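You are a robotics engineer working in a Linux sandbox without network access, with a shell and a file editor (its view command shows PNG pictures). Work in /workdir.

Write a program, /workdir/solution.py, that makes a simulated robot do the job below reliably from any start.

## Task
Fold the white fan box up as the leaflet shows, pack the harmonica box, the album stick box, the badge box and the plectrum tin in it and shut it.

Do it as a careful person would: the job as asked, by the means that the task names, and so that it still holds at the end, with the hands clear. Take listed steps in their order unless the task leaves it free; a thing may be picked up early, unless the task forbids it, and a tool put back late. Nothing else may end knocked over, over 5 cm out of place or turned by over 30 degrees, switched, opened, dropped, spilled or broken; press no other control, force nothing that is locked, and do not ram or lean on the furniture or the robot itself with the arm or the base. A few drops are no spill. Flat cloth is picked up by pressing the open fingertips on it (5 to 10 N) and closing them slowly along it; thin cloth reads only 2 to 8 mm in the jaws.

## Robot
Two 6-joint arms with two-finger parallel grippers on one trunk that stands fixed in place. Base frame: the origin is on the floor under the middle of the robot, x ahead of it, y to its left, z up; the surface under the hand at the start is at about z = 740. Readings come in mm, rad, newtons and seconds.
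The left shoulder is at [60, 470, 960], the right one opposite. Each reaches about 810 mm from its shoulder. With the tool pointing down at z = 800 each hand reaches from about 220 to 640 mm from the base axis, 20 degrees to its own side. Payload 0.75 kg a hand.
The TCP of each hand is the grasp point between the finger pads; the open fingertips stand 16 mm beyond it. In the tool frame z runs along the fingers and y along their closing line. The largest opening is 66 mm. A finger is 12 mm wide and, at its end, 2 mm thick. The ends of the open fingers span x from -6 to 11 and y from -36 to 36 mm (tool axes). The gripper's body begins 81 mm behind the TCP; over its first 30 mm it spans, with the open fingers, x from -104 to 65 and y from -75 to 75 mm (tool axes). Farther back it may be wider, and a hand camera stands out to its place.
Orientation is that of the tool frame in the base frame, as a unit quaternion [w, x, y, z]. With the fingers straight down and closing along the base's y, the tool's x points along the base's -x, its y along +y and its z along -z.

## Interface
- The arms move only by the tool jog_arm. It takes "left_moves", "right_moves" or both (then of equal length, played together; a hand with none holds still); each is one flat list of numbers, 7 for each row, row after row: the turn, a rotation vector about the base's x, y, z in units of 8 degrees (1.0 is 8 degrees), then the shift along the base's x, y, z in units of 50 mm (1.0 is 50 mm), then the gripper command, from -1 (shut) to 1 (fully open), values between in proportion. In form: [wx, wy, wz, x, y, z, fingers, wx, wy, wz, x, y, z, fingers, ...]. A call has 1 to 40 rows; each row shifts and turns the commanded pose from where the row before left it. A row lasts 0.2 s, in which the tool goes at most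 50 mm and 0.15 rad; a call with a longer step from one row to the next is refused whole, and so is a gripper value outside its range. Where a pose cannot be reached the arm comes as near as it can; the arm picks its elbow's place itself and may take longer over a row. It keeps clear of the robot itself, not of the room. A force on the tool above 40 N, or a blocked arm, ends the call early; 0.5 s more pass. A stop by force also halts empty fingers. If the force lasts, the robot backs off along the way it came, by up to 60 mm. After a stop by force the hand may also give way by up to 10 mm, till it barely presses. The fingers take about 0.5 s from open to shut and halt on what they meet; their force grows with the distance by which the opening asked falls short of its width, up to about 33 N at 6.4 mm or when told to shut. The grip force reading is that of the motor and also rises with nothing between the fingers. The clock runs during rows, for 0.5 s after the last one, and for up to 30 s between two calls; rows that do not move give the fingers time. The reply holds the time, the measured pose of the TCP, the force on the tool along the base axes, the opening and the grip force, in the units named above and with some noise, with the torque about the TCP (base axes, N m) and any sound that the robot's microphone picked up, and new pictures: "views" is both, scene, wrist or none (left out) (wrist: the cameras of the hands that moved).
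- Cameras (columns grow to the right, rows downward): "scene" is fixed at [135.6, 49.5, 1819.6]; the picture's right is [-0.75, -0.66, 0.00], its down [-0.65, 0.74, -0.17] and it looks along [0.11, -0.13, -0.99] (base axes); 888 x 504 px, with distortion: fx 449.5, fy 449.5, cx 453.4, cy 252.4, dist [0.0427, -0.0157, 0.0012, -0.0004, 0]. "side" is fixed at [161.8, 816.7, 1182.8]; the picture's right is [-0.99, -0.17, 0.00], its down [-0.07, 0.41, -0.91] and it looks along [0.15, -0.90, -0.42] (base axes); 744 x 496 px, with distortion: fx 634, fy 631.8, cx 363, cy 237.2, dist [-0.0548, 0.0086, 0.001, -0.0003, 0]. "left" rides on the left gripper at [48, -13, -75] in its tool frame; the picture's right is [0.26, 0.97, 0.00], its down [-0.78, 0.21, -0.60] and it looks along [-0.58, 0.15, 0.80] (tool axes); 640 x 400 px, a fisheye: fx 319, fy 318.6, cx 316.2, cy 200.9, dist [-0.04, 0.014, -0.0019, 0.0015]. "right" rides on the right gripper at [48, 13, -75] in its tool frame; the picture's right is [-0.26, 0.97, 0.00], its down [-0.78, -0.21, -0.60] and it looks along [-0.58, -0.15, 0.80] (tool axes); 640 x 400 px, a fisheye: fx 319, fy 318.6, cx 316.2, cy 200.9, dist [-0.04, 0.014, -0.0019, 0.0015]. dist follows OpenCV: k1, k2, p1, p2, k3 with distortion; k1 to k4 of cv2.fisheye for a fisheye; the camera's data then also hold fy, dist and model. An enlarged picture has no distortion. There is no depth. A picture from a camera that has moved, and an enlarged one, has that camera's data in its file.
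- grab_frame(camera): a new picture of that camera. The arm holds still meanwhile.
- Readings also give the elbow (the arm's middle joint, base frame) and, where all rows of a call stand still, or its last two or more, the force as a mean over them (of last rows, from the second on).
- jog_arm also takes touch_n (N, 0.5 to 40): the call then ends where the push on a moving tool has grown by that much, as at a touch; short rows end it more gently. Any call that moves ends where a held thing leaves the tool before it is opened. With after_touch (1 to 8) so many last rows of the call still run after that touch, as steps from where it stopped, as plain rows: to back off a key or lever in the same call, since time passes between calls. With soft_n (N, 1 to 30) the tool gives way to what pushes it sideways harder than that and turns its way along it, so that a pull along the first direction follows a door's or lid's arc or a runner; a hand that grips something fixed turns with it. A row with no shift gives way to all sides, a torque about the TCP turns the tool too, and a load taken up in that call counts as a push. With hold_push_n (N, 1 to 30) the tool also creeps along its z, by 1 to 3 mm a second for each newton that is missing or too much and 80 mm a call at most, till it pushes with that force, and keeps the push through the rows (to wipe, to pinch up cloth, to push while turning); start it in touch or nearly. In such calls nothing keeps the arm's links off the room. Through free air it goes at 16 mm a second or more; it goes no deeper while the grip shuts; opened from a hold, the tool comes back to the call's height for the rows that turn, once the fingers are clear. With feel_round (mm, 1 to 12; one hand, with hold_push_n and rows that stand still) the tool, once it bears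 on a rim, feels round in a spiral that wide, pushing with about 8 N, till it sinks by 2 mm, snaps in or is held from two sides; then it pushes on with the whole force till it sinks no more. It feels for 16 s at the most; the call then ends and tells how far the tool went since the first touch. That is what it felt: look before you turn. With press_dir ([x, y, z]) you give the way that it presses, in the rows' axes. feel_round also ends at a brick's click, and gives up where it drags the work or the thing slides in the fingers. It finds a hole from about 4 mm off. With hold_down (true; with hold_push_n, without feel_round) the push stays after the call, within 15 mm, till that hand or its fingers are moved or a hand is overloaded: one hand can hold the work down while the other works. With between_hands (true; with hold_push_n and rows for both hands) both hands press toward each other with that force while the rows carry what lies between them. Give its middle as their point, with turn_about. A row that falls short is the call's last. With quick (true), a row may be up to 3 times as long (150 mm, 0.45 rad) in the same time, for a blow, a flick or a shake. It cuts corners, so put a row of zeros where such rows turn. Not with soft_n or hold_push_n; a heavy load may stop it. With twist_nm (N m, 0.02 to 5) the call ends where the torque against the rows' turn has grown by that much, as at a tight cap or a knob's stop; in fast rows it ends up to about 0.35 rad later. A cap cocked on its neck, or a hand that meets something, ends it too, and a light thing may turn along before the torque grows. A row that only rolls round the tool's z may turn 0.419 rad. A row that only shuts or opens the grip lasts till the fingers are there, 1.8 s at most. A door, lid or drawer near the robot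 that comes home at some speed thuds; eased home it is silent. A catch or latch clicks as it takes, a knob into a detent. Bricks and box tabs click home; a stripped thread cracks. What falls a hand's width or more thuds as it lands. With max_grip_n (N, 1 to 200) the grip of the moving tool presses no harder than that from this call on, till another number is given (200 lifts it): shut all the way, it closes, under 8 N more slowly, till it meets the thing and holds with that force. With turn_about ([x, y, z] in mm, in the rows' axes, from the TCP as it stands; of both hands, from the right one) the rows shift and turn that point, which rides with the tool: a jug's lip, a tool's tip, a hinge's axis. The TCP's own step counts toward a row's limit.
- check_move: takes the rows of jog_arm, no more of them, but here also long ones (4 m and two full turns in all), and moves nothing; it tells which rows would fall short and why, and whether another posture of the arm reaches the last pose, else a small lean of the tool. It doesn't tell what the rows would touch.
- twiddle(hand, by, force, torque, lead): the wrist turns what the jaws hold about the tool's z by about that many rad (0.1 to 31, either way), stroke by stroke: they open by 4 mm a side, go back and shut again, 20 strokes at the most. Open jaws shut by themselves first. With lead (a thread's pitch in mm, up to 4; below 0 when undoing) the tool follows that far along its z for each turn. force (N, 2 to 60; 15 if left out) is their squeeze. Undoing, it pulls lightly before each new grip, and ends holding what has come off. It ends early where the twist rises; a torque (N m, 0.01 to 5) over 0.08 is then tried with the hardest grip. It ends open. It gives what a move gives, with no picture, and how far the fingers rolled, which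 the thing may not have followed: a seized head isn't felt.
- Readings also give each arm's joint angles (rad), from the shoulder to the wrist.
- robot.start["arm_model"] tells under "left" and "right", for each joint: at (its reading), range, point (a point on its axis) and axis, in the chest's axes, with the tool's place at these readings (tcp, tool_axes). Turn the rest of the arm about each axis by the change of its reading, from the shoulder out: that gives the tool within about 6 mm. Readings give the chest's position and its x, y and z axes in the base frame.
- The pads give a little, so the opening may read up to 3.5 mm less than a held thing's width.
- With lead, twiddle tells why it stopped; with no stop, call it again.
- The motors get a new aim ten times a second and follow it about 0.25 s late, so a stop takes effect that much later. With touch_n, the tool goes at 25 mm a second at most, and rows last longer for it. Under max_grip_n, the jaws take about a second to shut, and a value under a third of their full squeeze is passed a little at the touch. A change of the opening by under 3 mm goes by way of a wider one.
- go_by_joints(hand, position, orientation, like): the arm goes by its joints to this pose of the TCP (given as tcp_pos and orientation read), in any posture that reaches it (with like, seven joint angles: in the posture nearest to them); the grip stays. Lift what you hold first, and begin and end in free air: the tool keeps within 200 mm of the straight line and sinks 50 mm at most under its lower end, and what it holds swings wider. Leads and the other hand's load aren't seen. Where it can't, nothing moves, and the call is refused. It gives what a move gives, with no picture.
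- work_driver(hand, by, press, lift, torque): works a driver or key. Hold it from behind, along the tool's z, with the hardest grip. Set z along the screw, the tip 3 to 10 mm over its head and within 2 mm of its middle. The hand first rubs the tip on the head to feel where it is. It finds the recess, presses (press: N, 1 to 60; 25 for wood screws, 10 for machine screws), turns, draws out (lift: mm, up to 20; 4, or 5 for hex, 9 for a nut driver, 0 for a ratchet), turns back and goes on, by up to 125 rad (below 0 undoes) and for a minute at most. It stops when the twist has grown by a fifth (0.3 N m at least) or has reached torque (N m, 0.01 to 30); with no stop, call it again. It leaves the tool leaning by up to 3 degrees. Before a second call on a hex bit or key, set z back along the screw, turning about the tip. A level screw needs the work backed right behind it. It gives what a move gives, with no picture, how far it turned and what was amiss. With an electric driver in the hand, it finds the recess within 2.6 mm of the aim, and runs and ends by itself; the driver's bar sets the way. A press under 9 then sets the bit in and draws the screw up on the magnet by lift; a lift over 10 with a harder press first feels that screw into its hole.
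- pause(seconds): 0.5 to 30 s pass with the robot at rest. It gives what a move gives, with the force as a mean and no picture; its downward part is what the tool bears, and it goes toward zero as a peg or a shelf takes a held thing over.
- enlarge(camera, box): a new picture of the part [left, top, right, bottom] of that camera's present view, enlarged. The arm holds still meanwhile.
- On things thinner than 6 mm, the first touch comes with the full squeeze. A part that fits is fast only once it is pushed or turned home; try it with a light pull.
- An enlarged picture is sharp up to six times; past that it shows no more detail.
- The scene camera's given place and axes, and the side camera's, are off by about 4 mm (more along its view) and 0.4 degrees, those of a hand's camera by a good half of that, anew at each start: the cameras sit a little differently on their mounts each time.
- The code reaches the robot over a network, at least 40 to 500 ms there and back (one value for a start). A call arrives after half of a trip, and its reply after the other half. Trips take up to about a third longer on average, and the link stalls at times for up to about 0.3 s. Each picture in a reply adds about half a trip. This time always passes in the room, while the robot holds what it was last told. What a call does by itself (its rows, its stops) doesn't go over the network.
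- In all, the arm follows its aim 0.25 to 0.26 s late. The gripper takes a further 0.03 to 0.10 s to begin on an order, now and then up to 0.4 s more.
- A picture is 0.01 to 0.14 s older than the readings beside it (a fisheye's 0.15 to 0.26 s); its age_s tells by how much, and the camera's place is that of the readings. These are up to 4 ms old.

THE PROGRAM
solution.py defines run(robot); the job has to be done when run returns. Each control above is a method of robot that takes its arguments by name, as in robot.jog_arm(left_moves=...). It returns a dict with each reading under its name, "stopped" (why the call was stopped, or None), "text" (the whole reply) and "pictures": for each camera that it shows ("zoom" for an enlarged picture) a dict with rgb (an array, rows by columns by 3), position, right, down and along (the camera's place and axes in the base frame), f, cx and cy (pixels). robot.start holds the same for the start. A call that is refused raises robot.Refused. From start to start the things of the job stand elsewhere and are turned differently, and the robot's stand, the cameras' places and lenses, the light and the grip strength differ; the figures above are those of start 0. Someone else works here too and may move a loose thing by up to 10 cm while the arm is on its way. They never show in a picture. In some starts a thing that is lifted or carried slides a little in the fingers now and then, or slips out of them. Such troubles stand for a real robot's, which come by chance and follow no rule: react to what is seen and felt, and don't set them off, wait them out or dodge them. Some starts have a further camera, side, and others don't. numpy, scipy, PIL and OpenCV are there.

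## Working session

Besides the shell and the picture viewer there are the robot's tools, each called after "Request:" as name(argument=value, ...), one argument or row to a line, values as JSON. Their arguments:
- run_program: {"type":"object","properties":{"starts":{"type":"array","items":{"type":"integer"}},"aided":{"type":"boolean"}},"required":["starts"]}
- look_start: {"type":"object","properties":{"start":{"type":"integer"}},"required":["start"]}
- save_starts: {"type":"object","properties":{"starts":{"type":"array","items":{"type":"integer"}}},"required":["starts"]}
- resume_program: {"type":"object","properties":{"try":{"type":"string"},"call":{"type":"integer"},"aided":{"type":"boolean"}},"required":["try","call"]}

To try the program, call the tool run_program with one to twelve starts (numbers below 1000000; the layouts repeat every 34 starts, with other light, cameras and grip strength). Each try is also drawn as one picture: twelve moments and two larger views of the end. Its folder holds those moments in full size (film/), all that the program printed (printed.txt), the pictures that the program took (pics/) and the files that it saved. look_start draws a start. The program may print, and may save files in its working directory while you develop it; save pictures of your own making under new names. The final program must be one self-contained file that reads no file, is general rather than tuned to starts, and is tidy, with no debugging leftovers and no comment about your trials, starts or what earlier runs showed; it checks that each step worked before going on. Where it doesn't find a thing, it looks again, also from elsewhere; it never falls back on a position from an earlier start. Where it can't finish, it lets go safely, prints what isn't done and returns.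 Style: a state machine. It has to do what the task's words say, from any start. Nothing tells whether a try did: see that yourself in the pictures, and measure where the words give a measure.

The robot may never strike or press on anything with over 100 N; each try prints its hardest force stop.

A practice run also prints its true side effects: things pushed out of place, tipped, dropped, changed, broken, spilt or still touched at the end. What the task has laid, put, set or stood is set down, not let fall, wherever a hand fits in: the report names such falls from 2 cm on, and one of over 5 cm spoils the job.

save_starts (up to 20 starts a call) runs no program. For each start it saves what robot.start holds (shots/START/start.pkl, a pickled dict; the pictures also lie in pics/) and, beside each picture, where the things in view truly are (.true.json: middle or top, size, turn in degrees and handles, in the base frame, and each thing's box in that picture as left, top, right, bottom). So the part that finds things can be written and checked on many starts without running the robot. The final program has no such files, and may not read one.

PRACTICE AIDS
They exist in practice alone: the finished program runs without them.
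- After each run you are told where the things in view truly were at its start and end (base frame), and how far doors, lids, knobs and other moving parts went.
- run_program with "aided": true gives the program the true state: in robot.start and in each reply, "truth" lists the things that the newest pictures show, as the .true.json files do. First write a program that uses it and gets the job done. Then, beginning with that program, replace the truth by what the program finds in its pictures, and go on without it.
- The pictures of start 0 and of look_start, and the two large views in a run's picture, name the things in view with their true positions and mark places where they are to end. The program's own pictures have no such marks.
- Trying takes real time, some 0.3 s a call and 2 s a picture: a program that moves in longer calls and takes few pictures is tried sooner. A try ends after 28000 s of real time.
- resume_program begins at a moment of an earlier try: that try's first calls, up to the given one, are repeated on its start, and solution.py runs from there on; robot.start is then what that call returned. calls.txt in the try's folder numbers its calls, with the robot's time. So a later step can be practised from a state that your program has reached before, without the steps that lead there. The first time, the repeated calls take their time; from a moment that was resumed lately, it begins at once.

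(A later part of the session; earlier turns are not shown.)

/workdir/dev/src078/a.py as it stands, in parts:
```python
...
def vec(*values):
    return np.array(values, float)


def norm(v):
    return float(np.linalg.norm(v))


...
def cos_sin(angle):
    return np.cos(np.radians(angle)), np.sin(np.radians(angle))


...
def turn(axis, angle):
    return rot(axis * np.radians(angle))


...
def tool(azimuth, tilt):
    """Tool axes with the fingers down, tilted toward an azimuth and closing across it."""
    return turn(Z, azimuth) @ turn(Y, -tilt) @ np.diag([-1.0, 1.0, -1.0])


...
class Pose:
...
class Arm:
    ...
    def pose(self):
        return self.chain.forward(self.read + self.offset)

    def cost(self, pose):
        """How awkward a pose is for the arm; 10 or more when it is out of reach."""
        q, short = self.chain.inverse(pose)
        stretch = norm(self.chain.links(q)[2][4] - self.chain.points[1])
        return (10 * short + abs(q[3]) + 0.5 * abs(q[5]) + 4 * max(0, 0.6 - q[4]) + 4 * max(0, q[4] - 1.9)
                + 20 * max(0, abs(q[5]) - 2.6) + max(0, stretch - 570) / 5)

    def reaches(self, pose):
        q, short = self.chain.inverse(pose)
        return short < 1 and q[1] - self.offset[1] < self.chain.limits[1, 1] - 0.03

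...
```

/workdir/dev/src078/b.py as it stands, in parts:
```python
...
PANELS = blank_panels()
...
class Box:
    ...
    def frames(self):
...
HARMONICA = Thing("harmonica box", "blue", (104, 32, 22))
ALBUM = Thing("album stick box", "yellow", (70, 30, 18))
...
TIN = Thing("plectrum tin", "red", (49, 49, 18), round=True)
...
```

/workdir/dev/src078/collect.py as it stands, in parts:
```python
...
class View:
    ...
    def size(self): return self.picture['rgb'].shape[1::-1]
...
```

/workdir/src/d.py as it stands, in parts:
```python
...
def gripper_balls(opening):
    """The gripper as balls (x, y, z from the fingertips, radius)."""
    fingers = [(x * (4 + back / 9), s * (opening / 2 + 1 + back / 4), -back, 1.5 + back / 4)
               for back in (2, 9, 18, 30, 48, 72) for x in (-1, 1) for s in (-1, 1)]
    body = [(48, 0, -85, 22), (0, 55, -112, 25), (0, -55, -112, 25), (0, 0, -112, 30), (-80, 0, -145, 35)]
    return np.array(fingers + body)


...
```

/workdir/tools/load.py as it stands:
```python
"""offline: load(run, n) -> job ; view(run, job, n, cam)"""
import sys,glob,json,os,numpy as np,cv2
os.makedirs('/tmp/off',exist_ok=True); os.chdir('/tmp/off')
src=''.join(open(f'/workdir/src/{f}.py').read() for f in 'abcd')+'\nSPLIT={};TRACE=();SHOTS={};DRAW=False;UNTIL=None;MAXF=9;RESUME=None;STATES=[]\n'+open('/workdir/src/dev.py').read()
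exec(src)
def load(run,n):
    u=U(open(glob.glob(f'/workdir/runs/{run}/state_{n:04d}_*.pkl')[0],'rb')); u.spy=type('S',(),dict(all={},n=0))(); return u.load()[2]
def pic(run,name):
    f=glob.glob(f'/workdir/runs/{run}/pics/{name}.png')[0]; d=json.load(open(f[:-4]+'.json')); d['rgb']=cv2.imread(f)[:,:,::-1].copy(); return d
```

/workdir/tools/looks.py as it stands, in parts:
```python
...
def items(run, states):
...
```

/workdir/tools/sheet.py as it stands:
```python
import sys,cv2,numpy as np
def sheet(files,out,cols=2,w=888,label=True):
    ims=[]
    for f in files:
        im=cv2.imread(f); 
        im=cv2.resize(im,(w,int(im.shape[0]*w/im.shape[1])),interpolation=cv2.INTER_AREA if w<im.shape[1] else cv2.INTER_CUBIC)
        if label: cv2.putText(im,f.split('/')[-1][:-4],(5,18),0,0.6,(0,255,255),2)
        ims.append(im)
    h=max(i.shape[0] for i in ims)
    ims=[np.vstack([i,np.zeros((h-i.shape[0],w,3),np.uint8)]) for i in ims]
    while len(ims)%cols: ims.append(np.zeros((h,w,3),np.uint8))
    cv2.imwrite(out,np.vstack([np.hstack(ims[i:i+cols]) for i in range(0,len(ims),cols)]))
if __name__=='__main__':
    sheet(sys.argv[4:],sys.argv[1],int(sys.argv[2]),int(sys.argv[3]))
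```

```bash
cd /workdir; sed -n 200,489p src/c.py
```

```text
        way = self.approach(hand, self.at(edge - 7 * inward + 25 * Z, R, OPEN, inward))
        self.rig.move(**{hand: way, self.holder: [Aim(force=-32 * Z - 4 * self.box.pose.R @ inward)]})
        for attempt in range(3):
            if attempt:
                self.rig.go(hand, self.at(edge - 7 * inward + 40 * Z, R, OPEN, inward))
            start = self.touch_edge(hand, edge, inward, R)
            self.rig.go(hand, *self.arc(start, inward, R, length, [np.degrees(7 / length)], 10, lift),
                        self.at(start + 4.5 * Z, R, OPEN, inward, 5 * inward, 3),
                        self.at(start + 4.5 * Z - 5 * inward, R, OPEN, inward, speed=3))
            start = self.touch_edge(hand, edge, inward, R)
            self.rig.go(hand, *self.arc(start, inward, R, length, np.arange(10, top + 1, 10), 9, lift))
            if self.lag(hand, inward) > -5:
                break
        return start

    def fold_side(self, s):
        inward = -s * X
        R = poker(inward, tool(90, 17))
        self.lift_edge("right", (s * 139.4, -42, 0), inward, R, 51, 2.3, 40)
        way = []
        for a in range(60, 136, 15):
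            c, n = cos_sin(a)
            x, z = (51 * c, min(51 * n - 4, 38)) if a < 90 else (38 * c, 3 + 38 * n - c * (a - 90) / 20)
            way.append(self.at((s * (89 + x + 1.5 * n), -40, z), R, OPEN, inward, 4.6 * (inward * n + Z * c), 14))
        self.rig.go("right", *way, *[self.at((s * x, -40, z), R, OPEN, inward, speed=20)
                                     for x, z in ((55, 25), (80, 50), (85, 80))])

    def fold_ear(self, hand, s, end):
        """Sweep an ear round, at the front (end -1) or the back (end 1) of a side wall."""
        inward = -s * X

        def at(a, z, speed):
            c, n = cos_sin(a)
            R = turn(np.cross(inward, Z), np.interp(a, [20, 130], [4, -8])) @ tool(-end * 90, 28)
            return self.at(vec(s * (94 - 42 * n), end * (68.5 + 42 * c), z) + 6 * R[:, 0], R, 36, inward, speed=speed)

        self.rig.go(hand, *self.approach(hand, at(-38, 25, 22), 85), settle=True)
        self.rig.go(hand, *[at(a, np.interp(a, [20, 135], [25, 17]), 14) for a in range(-15, 136, 15)],
                    *[at(a, 17, 16) for a in range(115, 20, -22)], at(20, 22, 16), at(20, 80, 16))

    def fold_front(self):
        """Bend the top crease of the front wall while that still lies low, then raise the wall."""
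        x = self.lift_edge("right", (0, -178.2, 0), Y, poker(Y, tool(0, 10)), 56, 1.5, 30)[0]

        def at(y, z, push, lean, lift=0, speed=8):
            return self.at((x, y, z), poker(Y, tool(0, 10), lean), OPEN, Y, push * Y + lift * Z, speed)

        self.rig.go("right", at(-167, 44, 4, 11, 1), at(-158, 54, 5, 6), at(-142, 63, 4, 2, -1),
                    at(-120, 67, 4, 0, -1), at(-98, 62, 4, 0, -1))
        self.rig.go("right", at(-120, 63, 0, 2, speed=14), at(-150, 52, 0, 10, speed=14), at(-175, 36, 0, 20, speed=14),
                    at(-165, 20, 0, 24, speed=14), at(-145, 5, 0, 24, speed=14), at(-138, 1, 0, 24, -3),
                    at(-114, 1, 5, 24, -2, 5))
        self.rig.go("right", *[at(-71 - 42 * c - 1.5 * n, 1 + 42 * n, 2.5 * n, 24 - a / 9, 2.5 * c)
                               for a in (20, 45, 70, 88) for c, n in [cos_sin(a)]])
        self.rig.go("right", at(-100, 30, 0, 14), at(-135, 25, 0, 14), at(-165, 35, 0, 14, speed=30),
                    at(-185, 46, 0, 14, speed=30))

    def jaws(self, outer, inner, press=0, speed=None):
        """The right hand across the front wall, with its fingertips at these (Y, Z)."""
        span = np.subtract(inner, outer)
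        R = rot(X * np.arctan2(span[1], span[0])) @ tool(0, 3)
        return self.at((6, *np.add(outer, inner) / 2), R, min(OPEN, norm(span)), force=-press * Z, speed=speed)

    def at_side(self, s, x, z, opening, press=0, speed=None):
        """The left hand astride a side wall, leaning so that shutting it sets the wall upright."""
        return self.at((s * x, 28, z), turn(Y, -15 * s) @ tool(-90, 35), opening, s * X, -press * Z, speed)

    def clamp_side(self, s):
        """Pin the floor with the inner fingertip, and bring the wall up with the outer one."""
        self.rig.go("left", *self.approach("left", self.at_side(s, 76, 30, 62, speed=22), 85),
                    self.at_side(s, 82, 13, 56, speed=8), settle=True)
        self.rig.go("left", self.at_side(s, 84, 6, 56, speed=5),
                    *[self.at_side(s, 84, 6, opening, 12) for opening in np.linspace(56, 16, 9)], rest=2)

    def unclamp_side(self, s):
        self.rig.go("left", *[self.at_side(s, 84, 6, opening, 12) for opening in np.linspace(21, 50, 6)],
                    self.at_side(s, 84, 6, 54), self.at_side(s, 80, 16, 60, speed=8),
                    self.at_side(s, 74, 85, 62, speed=25))

    def roll_front(self):
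        """Roll the inner wall over the ears and down.

        The ears of side walls that lean out stand too high and get dragged inward. So the roll
        halts with the inner wall level, and the left hand sets each side wall upright to free its ear.
        """
        jaws = self.jaws
        self.rig.go("right", *self.approach("right", jaws((-190, 80), (-159, 110))),
                    jaws((-181, 40), (-150, 70)), settle=True)
        self.rig.go("right", jaws((-121, 44), (-90, 74), speed=10), jaws((-95, 44), (-65, 74), speed=10),
                    jaws((-78, 36), (-44, 72), speed=8), jaws((-74, 33), (-32, 66), speed=8),
                    jaws((-74, 33), (-28, 60), speed=5))
        self.clamp_side(1)
        self.unclamp_side(1)
        self.clamp_side(-1)
        self.look({**dict.fromkeys(TRAY, 88), "top": 70, "inner": 8})
        if self.lag("right", -Z) > 12:
            self.back_out("the ears prop the inner wall up")
        pin = [replace(self.arms["left"].aim)]
        self.rig.move(left=pin, right=[jaws(outer, inner, 3, 6) for outer, inner in (
            ((-74, 30), (-27, 53)), ((-74, 26), (-29, 38)), ((-74, 21), (-37, 25)))], rest=1)
        if self.lag("right", -Z) > 12:
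            self.back_out("the inner wall does not go down past the ears")
        self.rig.go("right", jaws((-74, 15), (-43, 17), 3, 5), Aim(), Aim(), jaws((-74, 5), (-43, 5), 3, 5), rest=2)
        for _ in range(4):
            self.pinch_foot()
            if self.arms["right"].opening < 18:
                self.seat_tabs()
            if self.arms["right"].opening < 10.2:
                break
        if self.arms["right"].opening > 14:
            self.back_out("the inner wall does not close on the front wall")
        self.unclamp_side(-1)
        self.retire("left")
        self.free_front()

    def back_out(self, why):
        """Let the roll unwind while the left hand still pins the card, which could else stay wedged in the jaws."""
        z = self.where("right")[2]
        self.rig.go("right", *[self.jaws(outer, inner, speed=8) for outer, inner in (
            ((-76, z), (-18, z)), ((-76, 33), (-14, 50)), ((-78, 36), (-28, 76)), ((-110, 55), (-70, 100)))])
        self.unclamp_side(-1)
        self.retire("left")
        raise Fault(why)

    def astride(self, z, opening, press=0):
        """The right hand on both faces of the front wall, which stays where it is as the jaws shut."""
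        outer = np.interp(opening, [5, 32], [-70, -74])
        return self.jaws((outer, z), (outer + opening, z), press, 5)

    def pinch_foot(self):
        """The tabs scrape over the floor, so the inner wall is pushed home at its very foot."""
        wide = min(32, self.arms["right"].opening + 6)
        self.rig.go("right", Aim(force=ZERO, opening=wide), self.astride(5, wide, 3), Aim(), Aim(),
                    *[self.astride(5, opening, 1) for opening in np.linspace(wide, 3, 6)[1:]], rest=2)

    def seat_tabs(self):
        """Stroke the doubled wall downward with a light pinch, which draws the tabs into their slots."""
        def at(z, opening, press=0, speed=5):
            return self.jaws((-67.5 - opening / 2, z), (-67.5 + opening / 2, z), press, speed)

        self.rig.go("right", at(7, 12), at(7, 12), at(30, 12), at(30, 7.5), at(30, 7.5), at(30, 7.5, 20),
                    at(18, 7.5, 22), rest=2)

    def press_front(self):
        """Press on top of the front wall, so that its tabs snap into their slots."""
        R = tool(90, 0)
        self.rig.go("right", *self.approach("right", self.at((0, -67, 63), R, OPEN), 80), settle=True)
        self.rig.go("right", *[self.at((0, -67, 53), R, OPEN, force=-f * Z, speed=4) for f in (5, 12, 20, 30)], rest=3)
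        height = self.where("right")[2]
        self.rig.go("right", self.at((0, -67, 53), R, OPEN), self.at((0, -67, 80), R, OPEN))
        return height

    def grip_front(self, z=20):
        R = turn(X, -1.5) @ tool(0, 6)
        self.rig.go("right", *self.approach("right", self.at((0, -67.5, z + 2), R, 40, speed=20), 80), settle=True)
        self.rig.go("right", *[self.at((0, -67.5, z), R, opening) for opening in (30, 20, 12, 6, 3)],
                    Aim(force=-6 * Z), rest=2)
        if not 5 < self.arms["right"].opening < 13:
            raise Fault("the right hand does not have the front wall")
        self.holder = "right"

    def free_front(self):
        self.rig.go("right", Aim(force=ZERO), *[Aim(opening=w) for w in (10, 20, 40, 60, 60)], self.raised("right", 90))
        self.holder = None

    def tuck_back_ear(self, s):
        """Bend a back ear nearly flat against its side wall, so that it stays square."""
        R = turn(Y, -s * (14 if s > 0 else 3)) @ tool(-90, 32)

        def at(x, y, speed, push=0, z=16):
            return self.at((s * x, y, z), R, 44, s * X, push * s * X, speed)

        self.rig.go("left", *self.approach("left", at(58, 135, 22), 85), settle=True)
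        self.rig.go("left", at(58, 70, 14), at(60, 46, 12), at(72, 35, 6), at(86, 32, 4, 4), rest=1)
        self.rig.go("left", at(72, 35, 4), at(60, 46, 6), at(56, 62, 6), at(56, 100, 14), at(56, 110, 33, z=85))

    def fold_wing(self, s):
        inward = -s * X
        self.lift_edge("left", (s * 127, 205, 0), inward, poker(inward, tool(-90, 17)), 42.5, 2.6, 40)
        way = []
        for a in range(60, 181, 15):
            c, n = cos_sin(a)
            R = poker(inward, tool(-90, np.interp(a, [60, 120], [17, 32])))
            x, z = ((42.5 * c, min(42.5 * n - 4, 30)) if a < 90
                    else (30 * c, 1.5 + 30 * n - c * (a - 90) / 20 + 5 * abs(R[2, 0])))
            way.append(self.at((s * (84.5 + x + 1.5 * n), 203, z), R, OPEN, inward, 5 * (inward * n + Z * c), 12))
        self.rig.go("left", *way, self.at((s * 54, 203, z - 2), R, OPEN, inward, -16 * Z), rest=2)
        self.rig.go("left", *[self.at((s * x, 203, z), R, OPEN, inward, speed=speed) for x, z, speed in (
            (56, 20, 5), (66, 32, 6), (80, 36, 6), (98, 36, 8), (100, 80, 20))])

    def raise_by_wing(self):
        """Start the back wall's crease by lifting the lid at its near wing."""
        def at(a, opening, dz=0, speed=14):
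            R = turn(X, a)
            return self.at(vec(-84.5, 72, 1.5 + dz) + R @ vec(0, 118 + a / 25, 16), R @ tool(-90, 40),
                           opening, speed=speed)

        self.rig.go("left", *self.approach("left", at(0, 40, speed=20), 90), settle=True)
        self.rig.go("left", at(0, 20), at(0, 8), at(0, 0), rest=2)
        if self.arms["left"].opening < 0.8:
            raise Fault("the left hand does not have the wing")
        self.rig.go("left", *[at(a, 0) for a in (10, 20, 30, 40, 52, 40, 30, 18)], at(18, 10), at(18, 40),
                    at(18, 40, 80, 25))

    def fold_back_and_flap(self):
        """Stand the back wall up from under the lid's end, then take the flap and fold it on the way down."""
        def under(y, z, lean=35, speed=16):
            return self.at((0, y, z), turn(X, -lean) @ tool(0, 0), OPEN, -Y, speed=speed)

        def behind(a, lean=35):
            c, n = cos_sin(a)
            return under(72 + 199 * c + 2 * n, 199 * n - 2 * c, lean)

        def on_flap(a, flap, opening):
            (c, n), R = cos_sin(a), turn(X, flap - 90) @ tool(0, 0)
            return self.at(vec(0, 72 + 185 * c, 1.5 + 185 * n) - 14 * R[:, 2], R, opening, speed=16)

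        self.rig.go("left", *self.approach("left", under(308, 25, speed=25), 130), settle=True)
        self.rig.go("left", under(306, 6, speed=8), under(272, 6, speed=10), *map(behind, (12, 24, 36, 48, 60, 70)),
                    behind(80, 37), behind(92, 40))
        self.rig.go("left", behind(80, 37), behind(68), behind(54, 34), on_flap(56, 57, 40), on_flap(56, 57, 20),
                    on_flap(56, 57, 0), rest=3)
        if self.arms["left"].opening < 0.8:
            self.rig.go("left", Aim(opening=OPEN))
            raise Fault("the left hand does not have the flap")
        self.rig.go("left", *[on_flap(a, np.interp(a, [8, 56], [110, 57]), 0) for a in (45, 35, 25, 16, 8)])
        held = self.arms["left"].opening >= 0.8
        self.rig.go("left", on_flap(10, 100, 0), on_flap(13, 92, 0), on_flap(14, 85, 20), on_flap(15, 80, OPEN),
                    self.at((0, 270, 150), tool(0, 0), OPEN))
        if not held:
            raise Fault("the flap has slipped out of the left hand")

    def shut_lid(self):
        """The left hand brings the lid over; the right backs the tray and then steers the flap inside."""
        pusher = tool(90, 45)

        def left(y, z, lean=45, opening=0, speed=16, force=ZERO):
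            return self.at((0, y, z), turn(X, -lean) @ tool(0, 0), opening, Y, force, speed)

        def behind(a, r):
            c, n = cos_sin(a)
            return left(72 + r * c + 3 * n, r * n - 3 * c)

        def on_lid(a, lean, opening=64, speed=3, press=3, brace=0):
            """The front finger on the lid, and the rear one braced against the back wall."""
            c, n = cos_sin(a)
            return left(72 - 56 * c + 3 * n, 52.5 + 56 * n + 3 * c, lean, opening, speed,
                        -press * (Z + 0.7 * Y) - brace * Y)

        def at_back(y, lean, push=0):
            return self.at((0, y, 42), turn(X, -lean) @ tool(0, 0), 64, -Y, -push * Y, 6)

        def right(y, z, speed=8, force=ZERO):
            return self.at(vec(0, y, z) + 5.5 * pusher[:, 0], pusher, 50, force=force, speed=speed)

        def on_flap(a, push):
            (c, n), (fc, fn) = cos_sin(27), cos_sin(a)
            return right(74 - 133 * c + 27 * fc + 1.5 * fn, 52.5 + 133 * n + 27 * fn - 1.5 * fc, 10,
                         push * vec(0, -fn, fc))

        self.rig.move(left=self.approach("left", left(305, 30, speed=25), 150),
                      right=self.approach("right", right(-85, 48, 15), 100), settle=True)
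        self.rig.move(left=[left(300, 8, speed=8), left(255, 8, speed=10), behind(14, 172)],
                      right=[right(-73.5, 48, 4)])
        self.rig.go("left", *map(behind, (30, 45, 60, 70, 80, 88), (172, 172, 170, 155, 125, 105)),
                    *[left(78, 100, 62, opening) for opening in (0, 30, 64)], at_back(100, 62), at_back(74, 62), rest=1)
        self.rig.go("left", *[at_back(74, lean, 3) for lean in (58, 54, 50, 46, 42, 39)], on_lid(27, 36, speed=4))
        self.rig.go("right", right(-85, 48, 4), right(-120, 60, 15), right(-125, 130, 20),
                    on_flap(170, 0), on_flap(195, 0), on_flap(220, 2), on_flap(240, 4), on_flap(260, 5))
        for _ in range(4):
            self.rig.move(left=[on_lid(27, 36, brace=4), on_lid(20, 31, brace=4)],
                          right=[on_flap(260, 5), right(-53, 74, force=6 * Y)])
            if self.lag("left", -Z) < 2.5:
                break
            # the wings' corners land on the back ears until the back wall is right home
            self.box = Box(on_board(self.box.pose, (0, -4, 0)), self.box.angles)
            self.rig.move(left=[on_lid(31, 38, brace=4)], right=[on_flap(260, 5)], rest=1)
        self.rig.move(left=[on_lid(12, 26, brace=4)], right=[right(-54, 68, force=6 * Y)])
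        self.rig.move(left=[on_lid(12, 26)], right=[right(-66, 70, 4), right(-90, 80)])
        self.rig.go("left", on_lid(6, 22, 61))
        self.rig.go("left", on_lid(6, 22, 61, press=0), left(22, 66, 20, OPEN, 4), left(24, 100, 20, OPEN, 10))

    def press_lid(self):
        """Ease the lid down flush with the walls; returns how high the fingertips came to rest."""
        R = tool(90, 0)
        self.rig.go("right", *self.approach("right", self.at((0, -42, 88), R, OPEN), 120), rest=1, settle=True)
        self.rig.go("right", self.at((0, -42, 54), R, OPEN, force=-Z, speed=4), rest=2)
        height = self.where("right")[2]
        self.rig.go("right", self.at((0, -42, 80), R, OPEN, speed=5))
        return height
```

```bash
cd /workdir; cat > /tmp/t1.py <<'EOF'
exec(open('/workdir/tools/load.py').read())
f=sorted(glob.glob('/workdir/runs/077_start90/state_*_pack.pkl'))[-1]; print(f)
J=load('077_start90',int(f.split('state_')[1][:4]))
B=J.box.pose; print(B.p)
def rim(t,p):
    x,y=t.size[0]/2,t.size[1]/2
    r=[(a,b*y) for a in np.linspace(-x,x,25) for b in (-1,1)]+[(a*x,b) for b in np.linspace(-y,y,12) for a in (-1,1)]
    return np.vstack([p(np.insert(np.array(r),2,z*t.size[2],1)) for z in (0,.5)])
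P=lambda t,x,y,a:B@Pose(vec(x,y,3+t.size[2]/2),turn(Z,a))
card=np.vstack([fr(PANELS[n].points) for n,fr in J.box.frames().items()]); card=card[card[:,2]>760]
for tx,ty in ((44,-12),(47,-12),(50,-12),(47,-18),(47,-6)):
  for az in (-20,-30,-40,-48):
    t=TIN; c,n=cos_sin(35); g=Pose(vec(7*n/c,0,6+5.5*n-9),tool(0,35)); pose=P(TIN,tx,ty,az)@g
    b=gripper_balls(56); gap=lambda o:round((np.linalg.norm(pose(b[:,:3])[:,None]-o,axis=2)-b[:,3:]).min(),1)
    print(tx,ty,az,'album-4',gap(rim(ALBUM,P(ALBUM,-4,-14,90))),'album-8',gap(rim(ALBUM,P(ALBUM,-8,-14,90))),'harm',gap(rim(HARMONICA,P(HARMONICA,4,44,0))),'card',gap(card),'cost',round(J.arms['left'].cost(pose),1),J.arms['left'].reaches(pose))
EOF
python3 /tmp/t1.py; cat runs/078_start105/printed.txt; ls runs/078_start105/pics | grep png | awk -F_ '$1>=340' | tr '\n' ' '
```

```text
/workdir/runs/077_start90/state_0326_pack.pkl
[393.7 -95.4 749. ]
44 -12 -20 album-4 3.0 album-8 4.6 harm -1.4 card 5.7 cost 77.4 False
44 -12 -30 album-4 1.8 album-8 2.9 harm -1.4 card 9.5 cost 4.6 True
44 -12 -40 album-4 -1.7 album-8 2.0 harm -1.3 card 4.5 cost 2.6 True
44 -12 -48 album-4 -3.1 album-8 -0.2 harm -0.7 card 1.9 cost 1.5 True
47 -12 -20 album-4 4.1 album-8 6.5 harm -1.4 card 5.6 cost 95.3 False
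47 -12 -30 album-4 2.7 album-8 3.9 harm -1.2 card 8.4 cost 4.9 True
47 -12 -40 album-4 1.0 album-8 2.8 harm -1.5 card 3.3 cost 2.9 True
47 -12 -48 album-4 -1.0 album-8 2.5 harm 0.7 card 1.3 cost 1.8 True
50 -12 -20 album-4 5.8 album-8 8.6 harm -1.2 card 5.6 cost 113.2 False
50 -12 -30 album-4 3.5 album-8 5.6 harm -1.4 card 7.4 cost 5.1 True
50 -12 -40 album-4 2.6 album-8 3.8 harm -0.7 card 2.5 cost 3.1 True
50 -12 -48 album-4 1.7 album-8 3.1 harm 2.8 card 1.0 cost 2.1 True
47 -18 -20 album-4 4.1 album-8 6.5 harm 0.3 card -0.1 cost 149.7 False
47 -18 -30 album-4 2.7 album-8 3.9 harm 0.4 card 5.0 cost 23.3 False
47 -18 -40 album-4 1.0 album-8 2.8 harm 0.8 card 7.6 cost 3.9 True
47 -18 -48 album-4 -1.0 album-8 2.5 harm 3.4 card 6.0 cost 2.8 True
47 -6 -20 album-4 4.1 album-8 6.5 harm -3.7 card 11.4 cost 41.4 False
47 -6 -30 album-4 2.7 album-8 3.9 harm -4.0 card 5.3 cost 3.8 True
47 -6 -40 album-4 1.0 album-8 2.8 harm -1.5 card -0.1 cost 1.8 True
47 -6 -48 album-4 -1.1 album-8 2.5 harm 0.6 card -2.4 cost 0.9 True
clear: the plectrum tin is not squarely between the fingers
pack: stopped in row 10 (right hand): the held thing left the tool; the commanded pose is now the measured one
pack: the plectrum tin does not come down where it should
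while letting go: the plectrum tin does not come down where it should
while letting go: the plectrum tin does not come down where it should
The box is folded, packed and shut.
340_zoom.png 341_zoom.png 342_zoom.png 343_zoom.png 344_zoom.png 346_right.png 348_right.png 355_zoom.png 356_right.png 362_zoom.png 363_zoom.png 364_zoom.png 365_zoom.png 366_zoom.png 367_zoom.png 368_zoom.png 370_right.png 373_right.png 385_zoom.png 386_zoom.png 387_zoom.png 388_scene.png 389_zoom.png 390_zoom.png 391_zoom.png 393_right.png 395_right.png 401_zoom.png 402_right.png 408_zoom.png 409_zoom.png 410_zoom.png 411_zoom.png 412_zoom.png 414_zoom.png 415_zoom.png 417_left.png 419_left.png 425_zoom.png 426_left.png 432_left.png 437_left.png 447_zoom.png 448_zoom.png 449_zoom.png 450_zoom.png 451_scene.png 452_zoom.png 453_zoom.png 455_left.png 457_left.png 463_zoom.png 465_zoom.png 466_left.png 472_zoom.png 473_zoom.png 474_zoom.png 475_zoom.png 477_zoom.png 478_zoom.png 479_zoom.png 480_zoom.png 495_zoom.png 502_zoom.png 
```

```bash
cd /workdir/runs/078_start105/pics; python3 ../../../tools/sheet.py /tmp/s1.png 4 480 415_zoom.png 419_left.png 425_zoom.png 426_left.png 432_left.png 437_left.png 447_zoom.png 451_scene.png 457_left.png 463_zoom.png 466_left.png 473_zoom.png
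```

```text
(no output)
```

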